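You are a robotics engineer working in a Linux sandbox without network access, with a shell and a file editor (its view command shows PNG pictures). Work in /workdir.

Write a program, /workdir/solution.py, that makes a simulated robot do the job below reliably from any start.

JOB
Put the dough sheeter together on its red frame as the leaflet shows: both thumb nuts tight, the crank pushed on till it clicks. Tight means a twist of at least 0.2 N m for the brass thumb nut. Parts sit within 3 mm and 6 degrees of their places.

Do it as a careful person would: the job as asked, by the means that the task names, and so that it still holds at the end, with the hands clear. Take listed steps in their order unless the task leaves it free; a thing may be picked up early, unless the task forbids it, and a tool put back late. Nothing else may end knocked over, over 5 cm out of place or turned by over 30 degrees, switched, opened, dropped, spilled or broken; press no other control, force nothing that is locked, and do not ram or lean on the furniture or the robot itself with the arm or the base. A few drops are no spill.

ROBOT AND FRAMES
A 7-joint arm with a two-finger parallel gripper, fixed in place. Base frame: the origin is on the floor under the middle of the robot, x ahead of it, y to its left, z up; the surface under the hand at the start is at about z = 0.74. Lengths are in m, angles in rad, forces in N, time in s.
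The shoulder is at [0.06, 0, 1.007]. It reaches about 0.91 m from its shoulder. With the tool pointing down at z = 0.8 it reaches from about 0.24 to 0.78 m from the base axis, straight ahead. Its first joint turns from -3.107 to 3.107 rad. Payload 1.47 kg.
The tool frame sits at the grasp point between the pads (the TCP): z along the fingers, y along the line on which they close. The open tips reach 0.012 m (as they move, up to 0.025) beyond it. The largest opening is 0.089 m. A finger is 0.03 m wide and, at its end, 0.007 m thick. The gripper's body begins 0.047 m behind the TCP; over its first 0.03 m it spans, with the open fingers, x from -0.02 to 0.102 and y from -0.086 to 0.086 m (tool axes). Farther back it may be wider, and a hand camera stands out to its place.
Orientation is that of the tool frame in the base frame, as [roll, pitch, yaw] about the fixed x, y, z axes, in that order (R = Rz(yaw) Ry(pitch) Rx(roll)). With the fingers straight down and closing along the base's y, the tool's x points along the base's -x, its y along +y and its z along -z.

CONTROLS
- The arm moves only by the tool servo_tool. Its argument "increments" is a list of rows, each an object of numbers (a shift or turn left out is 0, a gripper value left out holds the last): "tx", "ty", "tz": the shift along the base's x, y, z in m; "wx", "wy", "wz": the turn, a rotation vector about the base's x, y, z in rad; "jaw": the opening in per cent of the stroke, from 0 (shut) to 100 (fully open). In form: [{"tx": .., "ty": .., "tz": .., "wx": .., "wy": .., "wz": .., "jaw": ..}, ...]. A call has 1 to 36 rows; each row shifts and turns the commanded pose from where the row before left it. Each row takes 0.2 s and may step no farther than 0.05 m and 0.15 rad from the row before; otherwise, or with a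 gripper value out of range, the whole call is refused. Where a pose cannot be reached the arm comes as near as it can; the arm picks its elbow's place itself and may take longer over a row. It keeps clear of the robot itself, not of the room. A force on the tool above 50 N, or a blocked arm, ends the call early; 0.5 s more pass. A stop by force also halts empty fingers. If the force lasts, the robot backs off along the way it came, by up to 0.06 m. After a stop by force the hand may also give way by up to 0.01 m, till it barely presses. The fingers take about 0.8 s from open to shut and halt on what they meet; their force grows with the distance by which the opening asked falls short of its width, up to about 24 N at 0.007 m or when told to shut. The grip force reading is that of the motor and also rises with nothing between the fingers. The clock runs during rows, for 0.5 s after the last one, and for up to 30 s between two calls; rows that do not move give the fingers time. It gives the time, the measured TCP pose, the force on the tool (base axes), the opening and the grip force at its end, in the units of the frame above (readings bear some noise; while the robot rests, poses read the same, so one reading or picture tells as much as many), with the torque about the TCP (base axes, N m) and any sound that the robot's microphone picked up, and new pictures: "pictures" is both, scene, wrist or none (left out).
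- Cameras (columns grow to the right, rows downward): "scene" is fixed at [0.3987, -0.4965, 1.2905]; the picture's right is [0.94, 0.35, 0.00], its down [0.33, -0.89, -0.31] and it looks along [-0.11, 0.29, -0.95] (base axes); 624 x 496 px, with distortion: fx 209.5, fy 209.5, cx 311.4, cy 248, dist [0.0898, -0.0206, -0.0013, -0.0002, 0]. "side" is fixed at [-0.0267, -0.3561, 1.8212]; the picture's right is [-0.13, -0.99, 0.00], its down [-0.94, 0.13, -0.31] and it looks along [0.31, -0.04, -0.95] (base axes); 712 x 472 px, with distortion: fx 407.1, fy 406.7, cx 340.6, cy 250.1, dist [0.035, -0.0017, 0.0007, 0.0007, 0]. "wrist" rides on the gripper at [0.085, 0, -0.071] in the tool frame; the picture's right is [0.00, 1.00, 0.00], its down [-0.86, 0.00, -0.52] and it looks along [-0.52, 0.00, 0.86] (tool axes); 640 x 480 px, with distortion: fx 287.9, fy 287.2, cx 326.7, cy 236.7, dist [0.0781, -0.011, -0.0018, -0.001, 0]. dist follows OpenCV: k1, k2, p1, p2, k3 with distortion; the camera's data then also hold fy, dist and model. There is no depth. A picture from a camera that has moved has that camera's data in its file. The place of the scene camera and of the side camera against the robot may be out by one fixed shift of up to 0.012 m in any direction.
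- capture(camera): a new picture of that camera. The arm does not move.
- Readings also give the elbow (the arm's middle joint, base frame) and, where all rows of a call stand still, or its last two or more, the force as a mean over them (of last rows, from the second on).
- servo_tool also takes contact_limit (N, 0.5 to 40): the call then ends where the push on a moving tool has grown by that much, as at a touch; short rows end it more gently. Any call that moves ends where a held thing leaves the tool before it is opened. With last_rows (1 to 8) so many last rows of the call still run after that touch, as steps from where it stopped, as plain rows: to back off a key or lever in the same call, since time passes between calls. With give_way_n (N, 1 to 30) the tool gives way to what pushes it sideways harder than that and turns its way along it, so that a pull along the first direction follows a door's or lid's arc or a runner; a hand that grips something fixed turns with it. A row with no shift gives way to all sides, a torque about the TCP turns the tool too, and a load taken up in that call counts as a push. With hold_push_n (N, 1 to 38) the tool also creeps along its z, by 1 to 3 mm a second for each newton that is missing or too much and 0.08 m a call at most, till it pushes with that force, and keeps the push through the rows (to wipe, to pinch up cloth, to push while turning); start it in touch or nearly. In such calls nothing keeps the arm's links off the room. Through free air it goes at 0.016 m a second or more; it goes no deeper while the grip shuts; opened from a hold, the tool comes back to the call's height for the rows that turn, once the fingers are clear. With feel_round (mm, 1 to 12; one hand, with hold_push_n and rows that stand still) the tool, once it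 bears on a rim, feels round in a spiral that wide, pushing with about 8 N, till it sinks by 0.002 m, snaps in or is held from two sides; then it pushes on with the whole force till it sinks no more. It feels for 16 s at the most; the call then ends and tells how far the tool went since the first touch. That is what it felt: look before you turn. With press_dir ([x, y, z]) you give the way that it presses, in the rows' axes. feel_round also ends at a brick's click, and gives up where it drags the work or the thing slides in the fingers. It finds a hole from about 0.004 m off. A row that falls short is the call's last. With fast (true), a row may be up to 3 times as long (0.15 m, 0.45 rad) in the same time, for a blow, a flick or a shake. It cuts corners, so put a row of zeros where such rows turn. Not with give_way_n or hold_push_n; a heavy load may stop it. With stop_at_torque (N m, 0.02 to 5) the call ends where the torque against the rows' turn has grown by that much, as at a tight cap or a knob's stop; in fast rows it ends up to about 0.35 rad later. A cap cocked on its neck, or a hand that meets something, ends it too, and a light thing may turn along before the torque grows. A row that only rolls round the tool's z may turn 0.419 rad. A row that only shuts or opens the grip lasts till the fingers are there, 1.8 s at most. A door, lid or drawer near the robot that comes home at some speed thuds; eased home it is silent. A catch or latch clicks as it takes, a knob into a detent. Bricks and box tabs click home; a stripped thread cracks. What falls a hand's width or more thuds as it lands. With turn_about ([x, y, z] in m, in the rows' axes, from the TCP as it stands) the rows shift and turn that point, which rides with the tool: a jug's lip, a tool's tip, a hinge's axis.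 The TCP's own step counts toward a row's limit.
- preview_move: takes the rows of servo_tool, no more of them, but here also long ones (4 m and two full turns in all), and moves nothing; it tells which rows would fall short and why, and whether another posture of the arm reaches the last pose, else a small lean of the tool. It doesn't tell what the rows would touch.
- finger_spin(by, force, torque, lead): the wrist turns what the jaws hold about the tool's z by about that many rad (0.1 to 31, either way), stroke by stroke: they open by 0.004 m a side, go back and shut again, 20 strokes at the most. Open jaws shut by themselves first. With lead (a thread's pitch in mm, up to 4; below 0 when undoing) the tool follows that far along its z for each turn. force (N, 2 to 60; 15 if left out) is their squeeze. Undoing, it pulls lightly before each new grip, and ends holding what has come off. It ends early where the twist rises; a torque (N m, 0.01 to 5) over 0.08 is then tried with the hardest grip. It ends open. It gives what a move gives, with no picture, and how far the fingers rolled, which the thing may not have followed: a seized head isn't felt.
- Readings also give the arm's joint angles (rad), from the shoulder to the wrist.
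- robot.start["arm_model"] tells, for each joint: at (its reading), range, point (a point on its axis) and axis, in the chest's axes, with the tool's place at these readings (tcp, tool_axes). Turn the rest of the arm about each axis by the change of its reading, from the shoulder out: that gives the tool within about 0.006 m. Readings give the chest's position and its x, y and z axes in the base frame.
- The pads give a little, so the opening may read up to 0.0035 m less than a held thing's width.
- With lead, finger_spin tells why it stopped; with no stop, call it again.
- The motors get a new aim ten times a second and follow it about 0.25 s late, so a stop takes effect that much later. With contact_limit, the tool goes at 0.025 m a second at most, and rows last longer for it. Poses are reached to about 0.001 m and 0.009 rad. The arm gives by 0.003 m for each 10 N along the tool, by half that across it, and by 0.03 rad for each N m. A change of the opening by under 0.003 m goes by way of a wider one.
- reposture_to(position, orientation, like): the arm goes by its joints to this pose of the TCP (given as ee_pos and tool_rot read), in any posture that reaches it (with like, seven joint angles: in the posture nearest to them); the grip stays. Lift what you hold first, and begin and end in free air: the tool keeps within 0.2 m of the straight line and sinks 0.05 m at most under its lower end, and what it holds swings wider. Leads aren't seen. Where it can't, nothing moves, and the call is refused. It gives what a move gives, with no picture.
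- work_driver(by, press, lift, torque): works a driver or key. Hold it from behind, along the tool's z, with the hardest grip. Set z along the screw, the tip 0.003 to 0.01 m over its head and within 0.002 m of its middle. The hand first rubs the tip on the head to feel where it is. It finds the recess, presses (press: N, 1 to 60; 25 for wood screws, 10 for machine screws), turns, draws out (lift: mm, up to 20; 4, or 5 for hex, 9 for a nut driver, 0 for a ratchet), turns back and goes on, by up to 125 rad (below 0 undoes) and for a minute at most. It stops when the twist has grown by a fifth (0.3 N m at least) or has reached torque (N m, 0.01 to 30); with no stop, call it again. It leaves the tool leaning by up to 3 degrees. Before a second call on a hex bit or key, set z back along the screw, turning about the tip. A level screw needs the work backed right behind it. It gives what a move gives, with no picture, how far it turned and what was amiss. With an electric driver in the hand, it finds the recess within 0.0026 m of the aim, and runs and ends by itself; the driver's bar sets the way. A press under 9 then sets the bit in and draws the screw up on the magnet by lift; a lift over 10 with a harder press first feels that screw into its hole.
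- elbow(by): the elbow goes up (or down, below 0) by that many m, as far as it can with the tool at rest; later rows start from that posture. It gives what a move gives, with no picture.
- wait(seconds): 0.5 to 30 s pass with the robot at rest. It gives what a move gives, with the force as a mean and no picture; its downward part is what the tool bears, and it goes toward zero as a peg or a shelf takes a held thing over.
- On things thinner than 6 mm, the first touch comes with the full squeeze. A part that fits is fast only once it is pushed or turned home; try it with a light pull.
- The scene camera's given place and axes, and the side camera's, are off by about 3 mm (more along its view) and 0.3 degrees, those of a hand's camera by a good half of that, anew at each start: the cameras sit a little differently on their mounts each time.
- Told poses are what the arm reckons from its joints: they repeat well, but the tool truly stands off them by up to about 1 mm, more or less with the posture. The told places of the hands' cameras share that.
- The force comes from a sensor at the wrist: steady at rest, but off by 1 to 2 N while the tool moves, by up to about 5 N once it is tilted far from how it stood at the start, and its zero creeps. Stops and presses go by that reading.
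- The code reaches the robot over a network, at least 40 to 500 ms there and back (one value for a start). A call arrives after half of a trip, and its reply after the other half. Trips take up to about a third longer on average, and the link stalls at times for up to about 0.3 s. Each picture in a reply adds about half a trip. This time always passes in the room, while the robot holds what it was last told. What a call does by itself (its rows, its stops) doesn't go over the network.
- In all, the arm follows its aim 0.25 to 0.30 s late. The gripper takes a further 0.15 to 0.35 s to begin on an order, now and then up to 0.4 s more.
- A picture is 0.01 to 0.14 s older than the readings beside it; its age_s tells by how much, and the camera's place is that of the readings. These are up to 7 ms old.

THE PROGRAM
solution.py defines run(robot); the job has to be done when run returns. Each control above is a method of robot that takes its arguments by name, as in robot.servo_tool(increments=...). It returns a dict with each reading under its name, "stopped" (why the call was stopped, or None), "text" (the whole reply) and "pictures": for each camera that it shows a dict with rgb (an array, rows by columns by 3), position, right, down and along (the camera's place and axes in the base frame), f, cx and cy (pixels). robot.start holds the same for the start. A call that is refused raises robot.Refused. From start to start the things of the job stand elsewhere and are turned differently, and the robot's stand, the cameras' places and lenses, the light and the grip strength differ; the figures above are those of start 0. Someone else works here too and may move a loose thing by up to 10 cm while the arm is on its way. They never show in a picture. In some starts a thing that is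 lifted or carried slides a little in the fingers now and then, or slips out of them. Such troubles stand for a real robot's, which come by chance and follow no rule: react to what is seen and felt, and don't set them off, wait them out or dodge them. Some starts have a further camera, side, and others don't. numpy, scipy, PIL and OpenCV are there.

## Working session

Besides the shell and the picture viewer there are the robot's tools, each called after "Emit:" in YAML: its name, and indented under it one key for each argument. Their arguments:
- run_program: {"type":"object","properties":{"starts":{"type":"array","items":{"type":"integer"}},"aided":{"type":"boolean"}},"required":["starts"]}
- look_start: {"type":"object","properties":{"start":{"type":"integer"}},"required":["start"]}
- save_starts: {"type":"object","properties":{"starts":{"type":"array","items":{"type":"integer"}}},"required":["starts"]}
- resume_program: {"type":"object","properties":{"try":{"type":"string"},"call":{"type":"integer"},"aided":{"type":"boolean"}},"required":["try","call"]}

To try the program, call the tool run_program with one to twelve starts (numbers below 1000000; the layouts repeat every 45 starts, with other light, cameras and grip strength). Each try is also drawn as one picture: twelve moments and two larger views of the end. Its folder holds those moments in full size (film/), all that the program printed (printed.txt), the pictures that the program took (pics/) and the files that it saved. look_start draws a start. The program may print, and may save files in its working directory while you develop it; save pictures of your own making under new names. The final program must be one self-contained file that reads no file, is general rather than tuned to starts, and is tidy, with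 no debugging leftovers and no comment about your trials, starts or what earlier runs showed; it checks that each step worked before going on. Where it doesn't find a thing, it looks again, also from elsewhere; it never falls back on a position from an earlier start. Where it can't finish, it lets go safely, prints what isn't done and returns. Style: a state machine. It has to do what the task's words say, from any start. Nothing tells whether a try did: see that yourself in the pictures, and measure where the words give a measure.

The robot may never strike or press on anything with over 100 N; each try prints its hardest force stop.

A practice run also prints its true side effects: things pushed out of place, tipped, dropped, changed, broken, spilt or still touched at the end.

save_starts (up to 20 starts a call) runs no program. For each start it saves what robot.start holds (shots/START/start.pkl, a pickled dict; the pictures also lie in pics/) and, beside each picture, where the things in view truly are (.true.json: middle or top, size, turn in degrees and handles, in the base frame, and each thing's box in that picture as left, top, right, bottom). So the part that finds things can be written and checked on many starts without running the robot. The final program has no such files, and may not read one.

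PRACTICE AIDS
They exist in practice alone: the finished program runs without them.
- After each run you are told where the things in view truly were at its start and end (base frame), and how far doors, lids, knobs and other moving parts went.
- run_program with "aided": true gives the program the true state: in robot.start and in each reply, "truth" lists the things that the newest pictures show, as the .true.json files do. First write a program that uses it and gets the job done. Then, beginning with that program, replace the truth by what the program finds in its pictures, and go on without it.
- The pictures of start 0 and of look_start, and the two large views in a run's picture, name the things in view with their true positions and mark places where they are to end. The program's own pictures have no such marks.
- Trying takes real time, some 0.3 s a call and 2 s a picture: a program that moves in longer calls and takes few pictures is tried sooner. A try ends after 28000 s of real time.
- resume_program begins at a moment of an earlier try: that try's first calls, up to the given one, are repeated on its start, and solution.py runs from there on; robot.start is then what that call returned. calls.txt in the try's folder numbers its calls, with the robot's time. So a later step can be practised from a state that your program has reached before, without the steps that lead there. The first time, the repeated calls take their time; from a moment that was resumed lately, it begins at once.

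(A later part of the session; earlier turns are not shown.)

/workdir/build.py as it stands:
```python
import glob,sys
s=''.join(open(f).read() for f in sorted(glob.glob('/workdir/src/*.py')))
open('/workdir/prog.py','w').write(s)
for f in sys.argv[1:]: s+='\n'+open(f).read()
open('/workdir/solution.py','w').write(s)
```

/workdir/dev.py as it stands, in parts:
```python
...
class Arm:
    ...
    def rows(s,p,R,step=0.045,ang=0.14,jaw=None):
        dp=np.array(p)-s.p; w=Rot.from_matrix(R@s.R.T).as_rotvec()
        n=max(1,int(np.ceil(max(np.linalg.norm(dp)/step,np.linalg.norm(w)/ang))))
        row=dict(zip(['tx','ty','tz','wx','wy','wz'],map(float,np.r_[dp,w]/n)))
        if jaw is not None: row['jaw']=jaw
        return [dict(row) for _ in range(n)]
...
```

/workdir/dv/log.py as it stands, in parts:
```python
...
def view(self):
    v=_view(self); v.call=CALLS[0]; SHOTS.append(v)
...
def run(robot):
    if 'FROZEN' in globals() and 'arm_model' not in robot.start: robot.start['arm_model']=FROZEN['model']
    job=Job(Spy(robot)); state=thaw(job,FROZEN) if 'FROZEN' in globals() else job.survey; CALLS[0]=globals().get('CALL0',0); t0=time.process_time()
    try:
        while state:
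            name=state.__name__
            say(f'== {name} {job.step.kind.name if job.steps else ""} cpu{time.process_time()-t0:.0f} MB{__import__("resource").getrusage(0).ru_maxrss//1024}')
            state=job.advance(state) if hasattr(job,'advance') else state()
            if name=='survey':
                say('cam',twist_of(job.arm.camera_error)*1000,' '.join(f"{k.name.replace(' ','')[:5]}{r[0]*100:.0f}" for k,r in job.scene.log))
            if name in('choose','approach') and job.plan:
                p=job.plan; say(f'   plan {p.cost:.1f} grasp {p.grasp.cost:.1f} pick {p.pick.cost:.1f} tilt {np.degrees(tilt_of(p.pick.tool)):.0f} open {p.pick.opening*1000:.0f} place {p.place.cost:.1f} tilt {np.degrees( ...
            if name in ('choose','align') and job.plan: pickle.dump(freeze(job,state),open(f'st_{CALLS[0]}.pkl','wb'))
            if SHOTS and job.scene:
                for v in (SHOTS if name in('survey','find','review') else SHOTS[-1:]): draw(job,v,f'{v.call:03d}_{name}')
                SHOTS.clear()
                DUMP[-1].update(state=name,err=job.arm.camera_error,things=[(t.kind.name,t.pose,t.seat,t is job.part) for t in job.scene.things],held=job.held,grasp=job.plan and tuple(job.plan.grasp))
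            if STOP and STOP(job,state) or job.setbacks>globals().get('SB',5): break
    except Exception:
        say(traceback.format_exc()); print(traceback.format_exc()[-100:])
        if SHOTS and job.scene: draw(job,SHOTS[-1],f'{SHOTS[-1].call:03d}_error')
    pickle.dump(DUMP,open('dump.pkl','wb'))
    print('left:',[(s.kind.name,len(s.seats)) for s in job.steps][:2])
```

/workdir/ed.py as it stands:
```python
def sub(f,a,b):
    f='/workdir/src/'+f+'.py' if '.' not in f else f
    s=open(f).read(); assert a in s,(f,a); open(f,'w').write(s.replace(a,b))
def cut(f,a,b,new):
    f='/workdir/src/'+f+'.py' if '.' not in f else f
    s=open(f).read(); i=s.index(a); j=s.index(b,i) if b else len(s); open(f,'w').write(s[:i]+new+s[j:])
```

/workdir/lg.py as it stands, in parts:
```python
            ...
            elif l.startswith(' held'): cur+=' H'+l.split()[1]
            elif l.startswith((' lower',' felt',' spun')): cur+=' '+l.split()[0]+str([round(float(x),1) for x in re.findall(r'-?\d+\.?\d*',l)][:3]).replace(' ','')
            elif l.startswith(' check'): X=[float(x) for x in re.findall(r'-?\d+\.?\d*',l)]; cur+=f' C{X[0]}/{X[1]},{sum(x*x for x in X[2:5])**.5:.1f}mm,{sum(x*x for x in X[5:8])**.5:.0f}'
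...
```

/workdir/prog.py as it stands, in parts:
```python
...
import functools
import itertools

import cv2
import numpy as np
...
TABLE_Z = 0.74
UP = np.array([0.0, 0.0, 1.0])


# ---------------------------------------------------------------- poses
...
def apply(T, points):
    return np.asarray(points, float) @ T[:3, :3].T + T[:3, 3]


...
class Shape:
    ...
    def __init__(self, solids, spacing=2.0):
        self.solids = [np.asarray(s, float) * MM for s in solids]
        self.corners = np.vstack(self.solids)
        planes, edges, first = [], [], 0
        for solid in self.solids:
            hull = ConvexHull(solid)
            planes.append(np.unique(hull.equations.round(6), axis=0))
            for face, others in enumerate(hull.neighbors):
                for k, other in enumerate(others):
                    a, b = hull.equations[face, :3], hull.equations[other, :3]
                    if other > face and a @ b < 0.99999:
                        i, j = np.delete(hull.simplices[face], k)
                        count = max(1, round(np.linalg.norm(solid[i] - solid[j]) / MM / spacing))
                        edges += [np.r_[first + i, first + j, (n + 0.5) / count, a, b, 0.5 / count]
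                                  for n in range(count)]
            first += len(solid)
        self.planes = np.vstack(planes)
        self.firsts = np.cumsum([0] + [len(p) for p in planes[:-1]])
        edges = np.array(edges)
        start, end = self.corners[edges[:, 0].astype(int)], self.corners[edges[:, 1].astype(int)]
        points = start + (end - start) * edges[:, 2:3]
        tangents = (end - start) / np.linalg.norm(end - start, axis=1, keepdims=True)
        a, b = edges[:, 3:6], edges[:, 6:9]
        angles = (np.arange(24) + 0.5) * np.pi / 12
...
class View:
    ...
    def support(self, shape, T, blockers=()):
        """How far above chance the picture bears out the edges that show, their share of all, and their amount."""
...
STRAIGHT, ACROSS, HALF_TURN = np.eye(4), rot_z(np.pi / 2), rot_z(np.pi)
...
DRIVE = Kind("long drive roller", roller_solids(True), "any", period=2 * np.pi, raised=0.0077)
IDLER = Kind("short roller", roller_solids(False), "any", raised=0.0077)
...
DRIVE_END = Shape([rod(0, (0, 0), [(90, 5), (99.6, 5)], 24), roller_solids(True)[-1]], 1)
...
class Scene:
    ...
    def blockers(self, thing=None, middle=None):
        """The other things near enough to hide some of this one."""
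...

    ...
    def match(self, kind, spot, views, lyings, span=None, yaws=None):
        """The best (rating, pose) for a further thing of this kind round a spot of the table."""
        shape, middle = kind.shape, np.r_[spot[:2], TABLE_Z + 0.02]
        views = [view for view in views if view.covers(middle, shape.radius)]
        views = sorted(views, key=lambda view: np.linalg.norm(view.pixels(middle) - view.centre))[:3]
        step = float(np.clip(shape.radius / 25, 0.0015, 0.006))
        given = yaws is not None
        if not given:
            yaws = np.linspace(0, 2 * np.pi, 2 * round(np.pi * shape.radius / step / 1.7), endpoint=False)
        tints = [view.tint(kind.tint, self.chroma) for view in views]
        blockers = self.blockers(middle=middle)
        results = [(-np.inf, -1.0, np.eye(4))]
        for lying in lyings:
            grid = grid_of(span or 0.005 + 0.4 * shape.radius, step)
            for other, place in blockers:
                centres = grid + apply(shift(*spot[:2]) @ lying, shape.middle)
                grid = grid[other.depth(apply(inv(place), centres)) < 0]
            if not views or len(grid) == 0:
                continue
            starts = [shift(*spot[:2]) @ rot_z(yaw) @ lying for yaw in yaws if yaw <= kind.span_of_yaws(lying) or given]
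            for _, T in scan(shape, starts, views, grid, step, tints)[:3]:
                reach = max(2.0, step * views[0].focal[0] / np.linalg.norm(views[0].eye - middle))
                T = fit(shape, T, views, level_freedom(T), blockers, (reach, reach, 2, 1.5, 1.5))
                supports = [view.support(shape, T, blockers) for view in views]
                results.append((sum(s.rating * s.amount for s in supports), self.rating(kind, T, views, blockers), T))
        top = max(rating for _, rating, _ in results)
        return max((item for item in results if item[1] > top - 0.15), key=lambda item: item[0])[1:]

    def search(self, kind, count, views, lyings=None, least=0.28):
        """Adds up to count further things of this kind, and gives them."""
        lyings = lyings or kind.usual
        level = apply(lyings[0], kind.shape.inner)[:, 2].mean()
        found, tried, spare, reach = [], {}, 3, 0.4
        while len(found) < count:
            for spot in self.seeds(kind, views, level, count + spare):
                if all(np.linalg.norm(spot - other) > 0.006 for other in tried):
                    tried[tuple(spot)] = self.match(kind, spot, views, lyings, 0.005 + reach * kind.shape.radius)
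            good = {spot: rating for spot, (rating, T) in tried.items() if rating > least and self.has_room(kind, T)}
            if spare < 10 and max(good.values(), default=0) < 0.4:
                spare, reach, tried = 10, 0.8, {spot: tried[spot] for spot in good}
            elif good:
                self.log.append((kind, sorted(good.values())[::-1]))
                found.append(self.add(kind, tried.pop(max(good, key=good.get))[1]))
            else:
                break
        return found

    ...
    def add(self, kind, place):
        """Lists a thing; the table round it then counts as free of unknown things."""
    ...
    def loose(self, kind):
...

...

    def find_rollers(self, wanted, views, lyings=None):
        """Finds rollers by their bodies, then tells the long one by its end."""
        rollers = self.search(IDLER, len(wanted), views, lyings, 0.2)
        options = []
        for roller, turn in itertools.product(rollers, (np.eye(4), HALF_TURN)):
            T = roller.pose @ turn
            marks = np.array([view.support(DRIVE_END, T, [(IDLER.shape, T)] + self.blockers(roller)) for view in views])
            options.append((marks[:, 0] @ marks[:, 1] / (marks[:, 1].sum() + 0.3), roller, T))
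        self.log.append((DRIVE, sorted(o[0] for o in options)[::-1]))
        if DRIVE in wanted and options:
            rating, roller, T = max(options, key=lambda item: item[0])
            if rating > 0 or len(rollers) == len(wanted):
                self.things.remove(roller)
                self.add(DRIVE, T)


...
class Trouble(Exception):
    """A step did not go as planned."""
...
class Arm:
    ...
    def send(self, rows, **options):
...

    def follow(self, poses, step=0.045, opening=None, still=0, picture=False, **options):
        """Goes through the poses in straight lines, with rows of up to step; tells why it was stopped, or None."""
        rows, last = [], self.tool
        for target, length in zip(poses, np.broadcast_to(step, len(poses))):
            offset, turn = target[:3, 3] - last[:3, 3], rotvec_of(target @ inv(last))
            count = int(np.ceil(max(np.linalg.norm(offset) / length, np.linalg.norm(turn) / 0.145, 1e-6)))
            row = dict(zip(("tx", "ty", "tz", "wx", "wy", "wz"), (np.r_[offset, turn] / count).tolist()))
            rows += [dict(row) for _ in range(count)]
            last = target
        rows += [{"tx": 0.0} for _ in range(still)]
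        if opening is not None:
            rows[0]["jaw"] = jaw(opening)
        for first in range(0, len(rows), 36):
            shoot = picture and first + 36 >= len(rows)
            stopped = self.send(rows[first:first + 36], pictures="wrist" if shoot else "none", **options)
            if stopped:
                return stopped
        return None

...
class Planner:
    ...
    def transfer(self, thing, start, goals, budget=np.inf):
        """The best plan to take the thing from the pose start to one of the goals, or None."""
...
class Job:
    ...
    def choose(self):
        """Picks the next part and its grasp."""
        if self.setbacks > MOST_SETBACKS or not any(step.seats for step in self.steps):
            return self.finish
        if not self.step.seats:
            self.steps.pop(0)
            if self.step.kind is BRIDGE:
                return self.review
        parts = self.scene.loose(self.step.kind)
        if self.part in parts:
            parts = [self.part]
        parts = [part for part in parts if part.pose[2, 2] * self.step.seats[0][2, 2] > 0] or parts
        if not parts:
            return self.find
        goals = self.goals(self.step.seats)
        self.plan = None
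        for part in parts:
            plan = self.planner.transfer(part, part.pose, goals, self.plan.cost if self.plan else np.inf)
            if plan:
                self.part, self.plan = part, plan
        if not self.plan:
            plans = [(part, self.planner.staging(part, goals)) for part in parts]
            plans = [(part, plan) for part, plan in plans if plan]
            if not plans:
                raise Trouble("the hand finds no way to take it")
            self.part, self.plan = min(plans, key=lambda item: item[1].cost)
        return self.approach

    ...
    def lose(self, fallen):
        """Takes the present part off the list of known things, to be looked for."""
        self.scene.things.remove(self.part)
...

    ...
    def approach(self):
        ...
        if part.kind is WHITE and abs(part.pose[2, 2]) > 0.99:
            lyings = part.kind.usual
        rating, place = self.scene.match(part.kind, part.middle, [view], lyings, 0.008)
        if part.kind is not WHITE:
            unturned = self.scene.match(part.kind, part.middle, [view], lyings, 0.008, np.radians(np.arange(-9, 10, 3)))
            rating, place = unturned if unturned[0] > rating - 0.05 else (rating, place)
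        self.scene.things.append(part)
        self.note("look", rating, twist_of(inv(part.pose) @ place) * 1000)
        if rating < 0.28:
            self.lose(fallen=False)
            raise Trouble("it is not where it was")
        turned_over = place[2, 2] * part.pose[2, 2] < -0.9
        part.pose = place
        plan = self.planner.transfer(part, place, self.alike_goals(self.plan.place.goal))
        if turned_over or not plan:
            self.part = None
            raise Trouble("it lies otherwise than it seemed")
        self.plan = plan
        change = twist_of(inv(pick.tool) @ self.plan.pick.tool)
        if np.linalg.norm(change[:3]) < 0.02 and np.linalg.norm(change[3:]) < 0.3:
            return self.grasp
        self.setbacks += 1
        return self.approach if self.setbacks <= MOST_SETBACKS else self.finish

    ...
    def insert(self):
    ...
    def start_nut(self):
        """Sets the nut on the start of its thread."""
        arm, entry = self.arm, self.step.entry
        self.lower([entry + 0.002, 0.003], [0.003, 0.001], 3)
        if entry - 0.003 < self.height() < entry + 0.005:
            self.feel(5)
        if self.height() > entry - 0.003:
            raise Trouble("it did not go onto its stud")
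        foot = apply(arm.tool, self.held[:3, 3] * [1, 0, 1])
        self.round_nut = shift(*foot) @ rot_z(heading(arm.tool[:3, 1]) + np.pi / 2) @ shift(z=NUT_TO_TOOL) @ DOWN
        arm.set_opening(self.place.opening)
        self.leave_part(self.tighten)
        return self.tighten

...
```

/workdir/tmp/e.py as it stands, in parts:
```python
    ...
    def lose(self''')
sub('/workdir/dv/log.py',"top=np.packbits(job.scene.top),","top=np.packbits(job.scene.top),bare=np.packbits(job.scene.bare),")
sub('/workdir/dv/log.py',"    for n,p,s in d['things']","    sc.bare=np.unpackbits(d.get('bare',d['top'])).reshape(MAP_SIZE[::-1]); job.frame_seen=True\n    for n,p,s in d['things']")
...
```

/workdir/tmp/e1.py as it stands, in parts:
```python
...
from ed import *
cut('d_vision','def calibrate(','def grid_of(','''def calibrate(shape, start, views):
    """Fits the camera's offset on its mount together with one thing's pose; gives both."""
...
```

View /workdir/tmp/a.png

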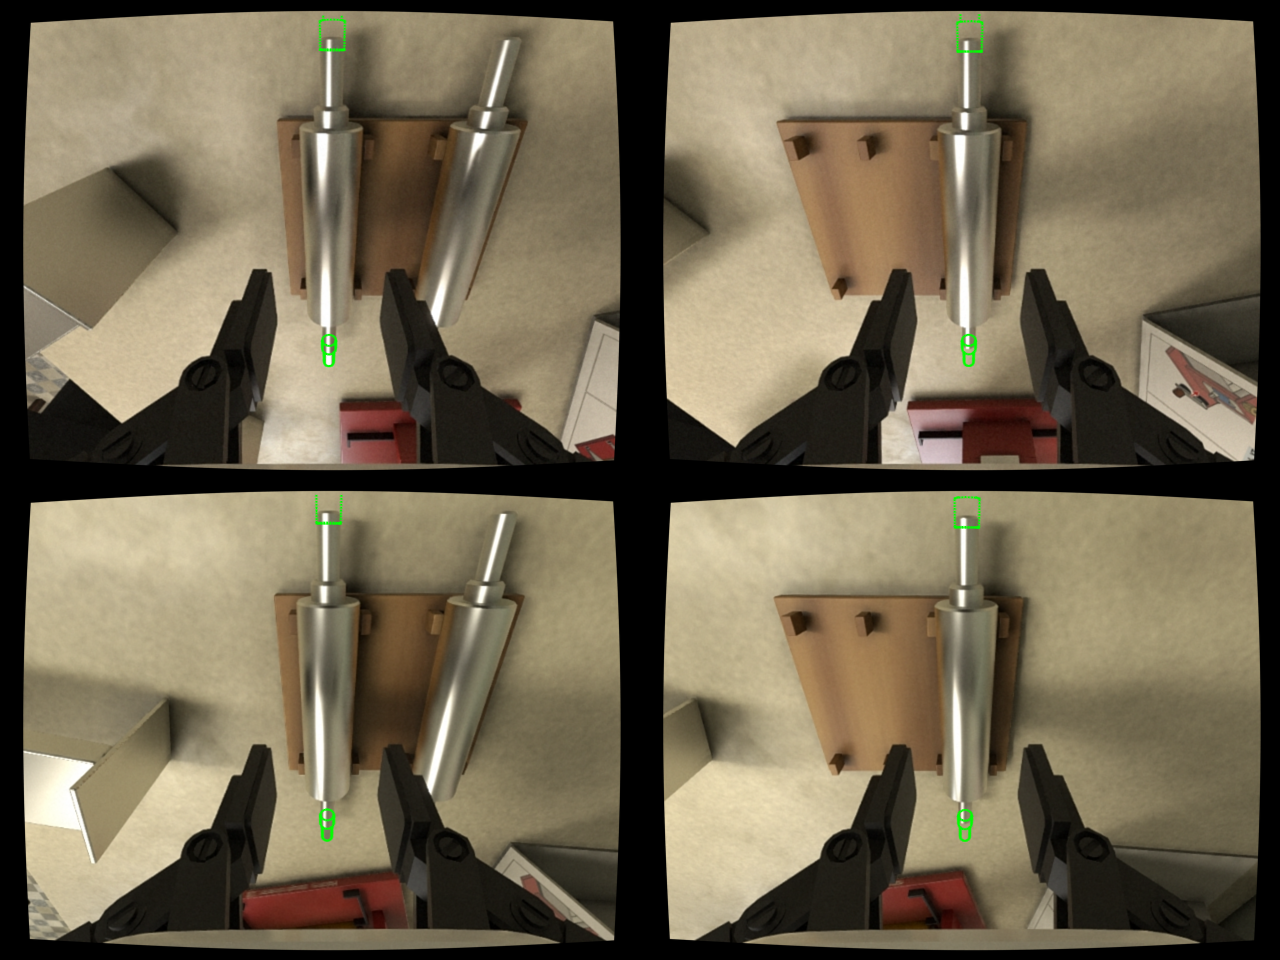

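```bash
cd /workdir && cat > tmp/e4.py <<'E'
import sys; sys.path.insert(0,'/workdir')
from ed import *
cut('e_scene','    def find_rollers(',None,'''    def long_end(self, roller, views):
        """The better (rating, pose) for the drive roller's long end at one end of this roller."""
        options = []
        for T in (roller.pose, roller.pose @ HALF_TURN):
            marks = np.array([view.support(DRIVE_END, T, [(IDLER.shape, T)] + self.blockers(roller)) for view in views])
            options.append((marks[:, 0] @ marks[:, 1] / (marks[:, 1].sum() + 0.3), T))
        return max(options, key=first)

    def find_rollers(self, wanted, views):
        """Finds rollers by their bodies, then tells the long one by its end."""
        rollers = self.search(IDLER, len(wanted), views, least=0.2)
        if DRIVE in wanted and rollers:
            rating, T, roller = max(((*self.long_end(roller, views), roller) for roller in rollers), key=first)
            self.log.append((DRIVE, [rating]))
            if rating > 0 or len(rollers) == len(wanted):
                self.things.remove(roller)
                self.add(DRIVE, T)
''')
for f in ('d_vision','e_scene','g_plan','h_job'): sub(f,'key=lambda item: item[0]','key=first')
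sub('a_head','UP = np.array([0.0, 0.0, 1.0])\n','UP = np.array([0.0, 0.0, 1.0])\nfirst = operator.itemgetter(0)\n')
sub('a_head','import itertools\n','import itertools\nimport operator\n')
sub('b_shape','planes, edges, first = [], [], 0','planes, edges, offset = [], [], 0')
sub('b_shape','np.r_[first + i, first + j,','np.r_[offset + i, offset + j,')
sub('b_shape','first += len(solid)','offset += len(solid)')
sub('f_arm','''        for first in range(0, len(rows), 36):
            shoot = picture and first + 36 >= len(rows)
            stopped = self.send(rows[first:first + 36],''','''        for done in range(0, len(rows), 36):
            shoot = picture and done + 36 >= len(rows)
            stopped = self.send(rows[done:done + 36],''')
sub('e_scene','''    def search(self, kind, count, views, lyings=None, least=0.28):
        """Adds up to count further things of this kind, and gives them."""
        lyings = lyings or kind.usual
''','''    def search(self, kind, count, views, least):
        """Adds up to count further things of this kind, and gives them."""
        lyings = kind.usual
''')
sub('h_job','if rating < 0.28:\n            self.lose','if rating < 0.23:\n            self.lose')
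sub('h_job','''        part.pose = place
        plan = self.planner.transfer(part, place, self.alike''','''        part.pose = place
        if part.kind is DRIVE:
            rating, part.pose = self.scene.long_end(part, [view])
            for other in self.scene.loose(IDLER) if rating < 0.05 else []:
                part.pose, other.pose = other.pose, part.pose
                raise Trouble("this is the short roller")
        plan = self.planner.transfer(part, part.pose, self.alike''')
sub('h_job','''            if not plans:
                raise Trouble("the hand finds no way to take it")''','''            if not plans:
                self.part = parts[0]
                self.lose(fallen=True)
                raise Trouble("the hand finds no way to take it")''')
sub('h_job','foot = apply(arm.tool, self.held[:3, 3] * [1, 0, 1])','foot = (arm.tool @ self.held)[:3, 3]')
sub('dv/log.py',"globals().get('SB',5)","globals().get('SB',7)")
sub('lg.py',"(' lower',' felt',' spun')","(' lower',' felt',' spun',' leant')")
E
python3 tmp/e4.py && grep -n "first" src/*.py | grep -v "key=first" && python3 build.py dv/log.py && python3 -c "import prog" && (nohup sh -c 'while true; do echo $(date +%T) $(free -m | awk "/Mem/{print \$3}") $(pgrep -fc python); sleep 60; done' > tmp/mem.txt 2>&1 &)
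```

```text
Traceback (most recent call last):
  File "/workdir/tmp/e4.py", line 21, in <module>
    for f in ('d_vision','e_scene','g_plan','h_job'): sub(f,'key=lambda item: item[0]','key=first')
                                                      ~~~^^^^^^^^^^^^^^^^^^^^^^^^^^^^^^^^^^^^^^^^^^
  File "/workdir/ed.py", line 3, in sub
    s=open(f).read(); assert a in s,(f,a); open(f,'w').write(s.replace(a,b))
                             ^^^^^^
AssertionError: ('/workdir/src/d_vision.py', 'key=lambda item: item[0]')
```

Emit:
run_program:
  starts: [1,4,6,7,8,10]

```text
start 1: the program ran to its end; ended at 1174 s after 251 calls; force stops 0; side effects: none; picture: runs/023_start1/film.png
truly, at the start (base frame, m): sheeter frame middle [0.558, -0.05, 0.81], turned -90.0 degrees; crumb tray middle [0.399, -0.214, 0.749], turned 97.0 degrees; long drive roller middle [0.615, 0.248, 0.763], turned 13.0 degrees; short roller middle [0.682, 0.275, 0.763], turned 13.0 degrees; white bearing block middle [0.569, -0.245, 0.75], turned 117.0 degrees; white bearing block middle [0.489, -0.366, 0.75], turned -110.0 degrees; blue gap block middle [0.341, -0.098, 0.756], turned 105.0 degrees; feed table middle [0.382, 0.061, 0.781], turned 115.0 degrees; white bearing block middle [0.318, -0.202, 0.75], turned 36.0 degrees; white bearing block middle [0.337, -0.392, 0.75], turned -60.0 degrees; blue gap block middle [0.628, -0.48, 0.756], turned -101.0 degrees; feed table middle [0.441, 0.341, 0.781], turned 177.0 degrees; top bridge middle [0.666, -0.376, 0.755], turned 11.0 degrees; brass thumb nut middle [0.378, -0.517, 0.748], turned 165.0 degrees; brass thumb nut middle [0.418, -0.045, 0.748], turned -50.0 degrees; crank middle [0.482, -0.235, 0.771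], turned 170.0 degrees
truly, at the end (base frame, m): sheeter frame middle [0.558, -0.05, 0.81], turned -90.0 degrees; crumb tray middle [0.559, -0.051, 0.761], turned -90.0 degrees; long drive roller middle [0.559, -0.06, 0.804], turned 180.0 degrees; short roller middle [0.558, -0.05, 0.835], turned 180.0 degrees; white bearing block middle [0.558, -0.13, 0.794], turned 89.0 degrees; white bearing block middle [0.558, 0.031, 0.845], turned -90.0 degrees; blue gap block middle [0.558, -0.131, 0.82], turned 90.0 degrees; feed table middle [0.608, -0.05, 0.793], turned 90.0 degrees; white bearing block middle [0.558, 0.031, 0.794], turned 90.0 degrees; white bearing block middle [0.558, -0.13, 0.845], turned -90.0 degrees; blue gap block middle [0.558, 0.031, 0.82], turned -90.0 degrees; feed table middle [0.509, -0.05, 0.793], turned 90.0 degrees; top bridge middle [0.557, -0.05, 0.871], turned -90.0 degrees; brass thumb nut middle [0.581, 0.03, 0.872], turned -173.0 degrees; brass thumb nut middle [0.535, -0.13, 0.872], turned 37.0 degrees; crank middle [0.558, -0.179, 0.783], turned 177.0 degrees
the sheeter is put together
left: [('crank', 0)]

start 4: the program ran to its end; ended at 806 s after 190 calls; force stops 0; side effects: none; picture: runs/023_start4/film.png
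truly, at the start (base frame, m): 
truly, at the end (base frame, m): sheeter frame middle [0.596, -0.024, 0.81], turned 179.0 degrees; crumb tray middle [0.595, -0.022, 0.761], turned 180.0 degrees; long drive roller middle [0.586, -0.024, 0.804], turned -91.0 degrees; short roller middle [0.597, -0.023, 0.835], turned -91.0 degrees; white bearing block middle [0.517, -0.022, 0.794], turned -1.0 degrees; white bearing block middle [0.581, -0.099, 0.762], turned 119.0 degrees; blue gap block middle [0.676, -0.025, 0.82], turned -1.0 degrees; feed table middle [0.441, 0.175, 0.781], turned 1.0 degrees; white bearing block middle [0.677, -0.025, 0.794], turned -1.0 degrees; white bearing block middle [0.517, -0.023, 0.845], turned 0.0 degrees; blue gap block middle [0.517, -0.022, 0.82], turned -1.0 degrees; feed table middle [0.434, 0.395, 0.781], turned -79.0 degrees; top bridge middle [0.559, -0.443, 0.755], turned -25.0 degrees; brass thumb nut middle [0.49, -0.2, 0.748], turned 173.0 degrees; brass thumb nut middle [0.675, -0.328, 0.748], turned 69.0 degrees; crank middle [0.323, -0.367, 0.771], turned 82.0 degrees
white block, carry: stopped in row 17: the held thing left the tool; the commanded pose is now the measured one
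white block, carry: stopped in row 20: the held thing left the tool; the commanded pose is now the measured one
white block, approach: it is not where it was
white block, approach: it is not where it was
white block, approach: it is not where it was
white block, approach: it is not where it was
white block, approach: it is not where it was
left: [('white block', 1), ('feed table', 2)]

start 6: the program ran to its end; ended at 1052 s after 221 calls; force stops 0; side effects: none; picture: runs/023_start6/film.png
truly, at the start (base frame, m): sheeter frame middle [0.575, 0.045, 0.81], turned -180.0 degrees; crumb tray middle [0.487, -0.131, 0.749], turned 174.0 degrees; long drive roller middle [0.559, 0.371, 0.763], turned 1.0 degrees; short roller middle [0.631, 0.383, 0.763], turned 1.0 degrees; white bearing block middle [0.505, -0.272, 0.75], turned 89.0 degrees; white bearing block middle [0.443, -0.2, 0.75], turned -91.0 degrees; blue gap block middle [0.448, -0.376, 0.756], turned 25.0 degrees; feed table middle [0.409, 0.231, 0.781], turned -82.0 degrees; white bearing block middle [0.346, 0.029, 0.75], turned 168.0 degrees; white bearing block middle [0.395, -0.32, 0.75], turned -80.0 degrees; blue gap block middle [0.452, -0.449, 0.756], turned -99.0 degrees; feed table middle [0.43, 0.434, 0.781], turned 142.0 degrees; top bridge middle [0.636, -0.353, 0.755], turned -1.0 degrees; brass thumb nut middle [0.584, -0.262, 0.748], turned -68.0 degrees; brass thumb nut middle [0.832, -0.221, 0.748], turned 134.0 degrees; crank middle [0.344, -0.227, 0.771], turned 83.0 degrees
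truly, at the end (base frame, m): sheeter frame middle [0.575, 0.045, 0.81], turned -180.0 degrees; crumb tray middle [0.576, 0.046, 0.761], turned 180.0 degrees; long drive roller middle [0.563, 0.044, 0.804], turned -90.0 degrees; short roller middle [0.576, 0.045, 0.835], turned -90.0 degrees; white bearing block middle [0.655, 0.045, 0.794], turned 180.0 degrees; white bearing block middle [0.494, 0.044, 0.845], turned 0.0 degrees; blue gap block middle [0.655, 0.044, 0.82], turned -180.0 degrees; feed table middle [0.575, -0.006, 0.793], turned 0.0 degrees; white bearing block middle [0.494, 0.044, 0.794], turned 0.0 degrees; white bearing block middle [0.655, 0.045, 0.845], turned 0.0 degrees; blue gap block middle [0.495, 0.044, 0.82], turned 180.0 degrees; feed table middle [0.574, 0.095, 0.793], turned -180.0 degrees; top bridge middle [0.575, 0.044, 0.871], turned 0.0 degrees; brass thumb nut middle [0.655, 0.022, 0.872], turned -58.0 degrees; brass thumb nut middle [0.832, -0.221, 0.748], turned 134.0 degrees; crank middle [0.344, -0.227, 0.771], turned 83.0 degrees
crumb tray, approach: it is not where it was
white block, insert: it did not reach its seat
thumb nut, choose: the hand finds no way to take it
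thumb nut, choose: the hand finds no way to take it
thumb nut, choose: the hand finds no way to take it
thumb nut, choose: the hand finds no way to take it
thumb nut, choose: the hand finds no way to take it
thumb nut, choose: the hand finds no way to take it
left: [('thumb nut', 1), ('crank', 1)]

start 7: the program ran to its end; ended at 871 s after 251 calls; force stops 0; side effects: none; picture: runs/023_start7/film.png
truly, at the start (base frame, m): sheeter frame middle [0.538, -0.022, 0.81], turned -12.0 degrees; crumb tray middle [0.345, -0.19, 0.749], turned 89.0 degrees; long drive roller middle [0.522, 0.223, 0.763], turned 4.0 degrees; short roller middle [0.593, 0.238, 0.763], turned 4.0 degrees; white bearing block middle [0.294, -0.066, 0.75], turned 146.0 degrees; white bearing block middle [0.426, -0.349, 0.75], turned -112.0 degrees; blue gap block middle [0.345, -0.456, 0.756], turned -57.0 degrees; feed table middle [0.344, 0.083, 0.781], turned -67.0 degrees; white bearing block middle [0.361, -0.1, 0.75], turned -110.0 degrees; white bearing block middle [0.351, -0.387, 0.75], turned -59.0 degrees; blue gap block middle [0.414, -0.2, 0.756], turned 70.0 degrees; feed table middle [0.345, 0.314, 0.781], turned -62.0 degrees; top bridge middle [0.554, -0.307, 0.755], turned 49.0 degrees; brass thumb nut middle [0.592, -0.531, 0.748], turned 137.0 degrees; brass thumb nut middle [0.298, -0.37, 0.748], turned -164.0 degrees; crank middle [0.329, -0.319, 0.771], turned -165.0 degrees
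truly, at the end (base frame, m): sheeter frame middle [0.538, -0.022, 0.81], turned -12.0 degrees; crumb tray middle [0.539, -0.022, 0.761], turned 168.0 degrees; long drive roller middle [0.528, -0.02, 0.804], turned -102.0 degrees; short roller middle [0.539, -0.022, 0.835], turned -102.0 degrees; white bearing block middle [0.46, -0.005, 0.794], turned 167.0 degrees; white bearing block middle [0.46, -0.005, 0.845], turned -11.0 degrees; blue gap block middle [0.46, -0.005, 0.82], turned -13.0 degrees; feed table middle [0.549, 0.027, 0.793], turned -12.0 degrees; white bearing block middle [0.616, -0.039, 0.794], turned -12.0 degrees; white bearing block middle [0.617, -0.039, 0.845], turned -12.0 degrees; blue gap block middle [0.616, -0.039, 0.82], turned 168.0 degrees; feed table middle [0.527, -0.071, 0.793], turned -13.0 degrees; top bridge middle [0.539, -0.022, 0.871], turned -12.0 degrees; brass thumb nut middle [0.592, -0.531, 0.748], turned 137.0 degrees; brass thumb nut middle [0.243, -0.519, 0.753], turned -123.0 degrees; crank middle [0.329, -0.319, 0.771], turned -165.0 degrees
thumb nut, carry: stopped in row 14: the held thing left the tool; the commanded pose is now the measured one
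the thumb nut is nowhere to be seen
not done: 2 x thumb nut, 1 x crank
left: [('thumb nut', 2), ('crank', 1)]

start 8: the program ran to its end; ended at 491 s after 167 calls; force stops 0; side effects: sheeter high is still touched; picture: runs/023_start8/film.png
truly, at the start (base frame, m): sheeter frame middle [0.597, 0.16, 0.81], turned 90.0 degrees; crumb tray middle [0.401, 0.038, 0.749], turned 54.0 degrees; long drive roller middle [0.461, 0.445, 0.763], turned -7.0 degrees; short roller middle [0.534, 0.447, 0.763], turned -7.0 degrees; white bearing block middle [0.427, 0.265, 0.75], turned 163.0 degrees; white bearing block middle [0.498, -0.146, 0.75], turned -127.0 degrees; blue gap block middle [0.715, 0.008, 0.756], turned -24.0 degrees; feed table middle [0.336, 0.391, 0.781], turned -99.0 degrees; white bearing block middle [0.367, -0.128, 0.75], turned -24.0 degrees; white bearing block middle [0.344, -0.179, 0.75], turned -96.0 degrees; blue gap block middle [0.439, -0.263, 0.756], turned -135.0 degrees; feed table middle [0.552, 0.631, 0.781], turned 19.0 degrees; top bridge middle [0.711, -0.21, 0.755], turned 16.0 degrees; brass thumb nut middle [0.544, -0.013, 0.748], turned 79.0 degrees; brass thumb nut middle [0.536, -0.217, 0.748], turned -158.0 degrees; crank middle [0.817, -0.028, 0.771], turned -159.0 degrees
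truly, at the end (base frame, m): sheeter frame middle [0.597, 0.16, 0.81], turned 90.0 degrees; crumb tray middle [0.598, 0.16, 0.761], turned 90.0 degrees; long drive roller middle [0.598, 0.148, 0.804], turned 0.0 degrees; short roller middle [0.597, 0.16, 0.835], turned 0.0 degrees; white bearing block middle [0.598, 0.08, 0.794], turned 90.0 degrees; white bearing block middle [0.597, 0.08, 0.845], turned -90.0 degrees; blue gap block middle [0.597, 0.24, 0.82], turned -90.0 degrees; feed table middle [0.336, 0.391, 0.781], turned -99.0 degrees; white bearing block middle [0.598, 0.24, 0.794], turned -90.0 degrees; white bearing block middle [0.419, -0.293, 0.904], turned -134.0 degrees; blue gap block middle [0.597, 0.08, 0.82], turned -90.0 degrees; feed table middle [0.552, 0.631, 0.781], turned 19.0 degrees; top bridge middle [0.711, -0.21, 0.755], turned 16.0 degrees; brass thumb nut middle [0.544, -0.013, 0.748], turned 79.0 degrees; brass thumb nut middle [0.536, -0.217, 0.748], turned -158.0 degrees; crank middle [0.817, -0.028, 0.771], turned -159.0 degrees
white block, carry: no clear way for the hand
white block, carry: no clear way for the hand
white block, carry: no clear way for the hand
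white block, carry: no clear way for the hand
white block, carry: no clear way for the hand
white block, carry: no clear way for the hand
left: [('white block', 1), ('feed table', 2)]

start 10: the program ran to its end; ended at 423 s after 131 calls; force stops 0; side effects: none; picture: runs/023_start10/film.png
truly, at the start (base frame, m): sheeter frame middle [0.674, -0.016, 0.81], turned 95.0 degrees; crumb tray middle [0.419, -0.258, 0.749], turned 79.0 degrees; long drive roller middle [0.623, 0.312, 0.763], turned -11.0 degrees; short roller middle [0.696, 0.309, 0.763], turned -11.0 degrees; white bearing block middle [0.518, -0.442, 0.75], turned -107.0 degrees; white bearing block middle [0.562, -0.187, 0.75], turned -79.0 degrees; blue gap block middle [0.456, -0.046, 0.756], turned -116.0 degrees; feed table middle [0.481, 0.223, 0.781], turned -141.0 degrees; white bearing block middle [0.501, -0.165, 0.75], turned 13.0 degrees; white bearing block middle [0.646, -0.342, 0.75], turned -107.0 degrees; blue gap block middle [0.521, -0.033, 0.756], turned 87.0 degrees; feed table middle [0.53, 0.415, 0.781], turned -91.0 degrees; top bridge middle [0.706, -0.455, 0.755], turned 157.0 degrees; brass thumb nut middle [0.561, -0.247, 0.748], turned 55.0 degrees; brass thumb nut middle [0.537, 0.016, 0.748], turned 6.0 degrees; crank middle [0.503, -0.343, 0.771], turned 89.0 degrees
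truly, at the end (base frame, m): sheeter frame middle [0.674, -0.016, 0.81], turned 95.0 degrees; crumb tray middle [0.674, -0.017, 0.761], turned 95.0 degrees; long drive roller middle [0.623, 0.312, 0.763], turned -11.0 degrees; short roller middle [0.696, 0.309, 0.763], turned -11.0 degrees; white bearing block middle [0.454, -0.493, 0.757], turned -45.0 degrees; white bearing block middle [0.562, -0.187, 0.75], turned -79.0 degrees; blue gap block middle [0.456, -0.046, 0.756], turned -116.0 degrees; feed table middle [0.481, 0.223, 0.781], turned -141.0 degrees; white bearing block middle [0.501, -0.165, 0.75], turned 13.0 degrees; white bearing block middle [0.646, -0.342, 0.75], turned -107.0 degrees; blue gap block middle [0.521, -0.033, 0.756], turned 87.0 degrees; feed table middle [0.53, 0.415, 0.781], turned -91.0 degrees; top bridge middle [0.706, -0.455, 0.755], turned 157.0 degrees; brass thumb nut middle [0.561, -0.247, 0.748], turned 55.0 degrees; brass thumb nut middle [0.537, 0.016, 0.748], turned 6.0 degrees; crank middle [0.503, -0.343, 0.771], turned 89.0 degrees
crumb tray, approach: it is not where it was
crumb tray, check: it does not sit in its seat
white block, approach: the arm fell short
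white block, carry: stopped in row 16: the held thing left the tool; the commanded pose is now the measured one
left: [('white block', 2), ('long drive roller', 1)]
```

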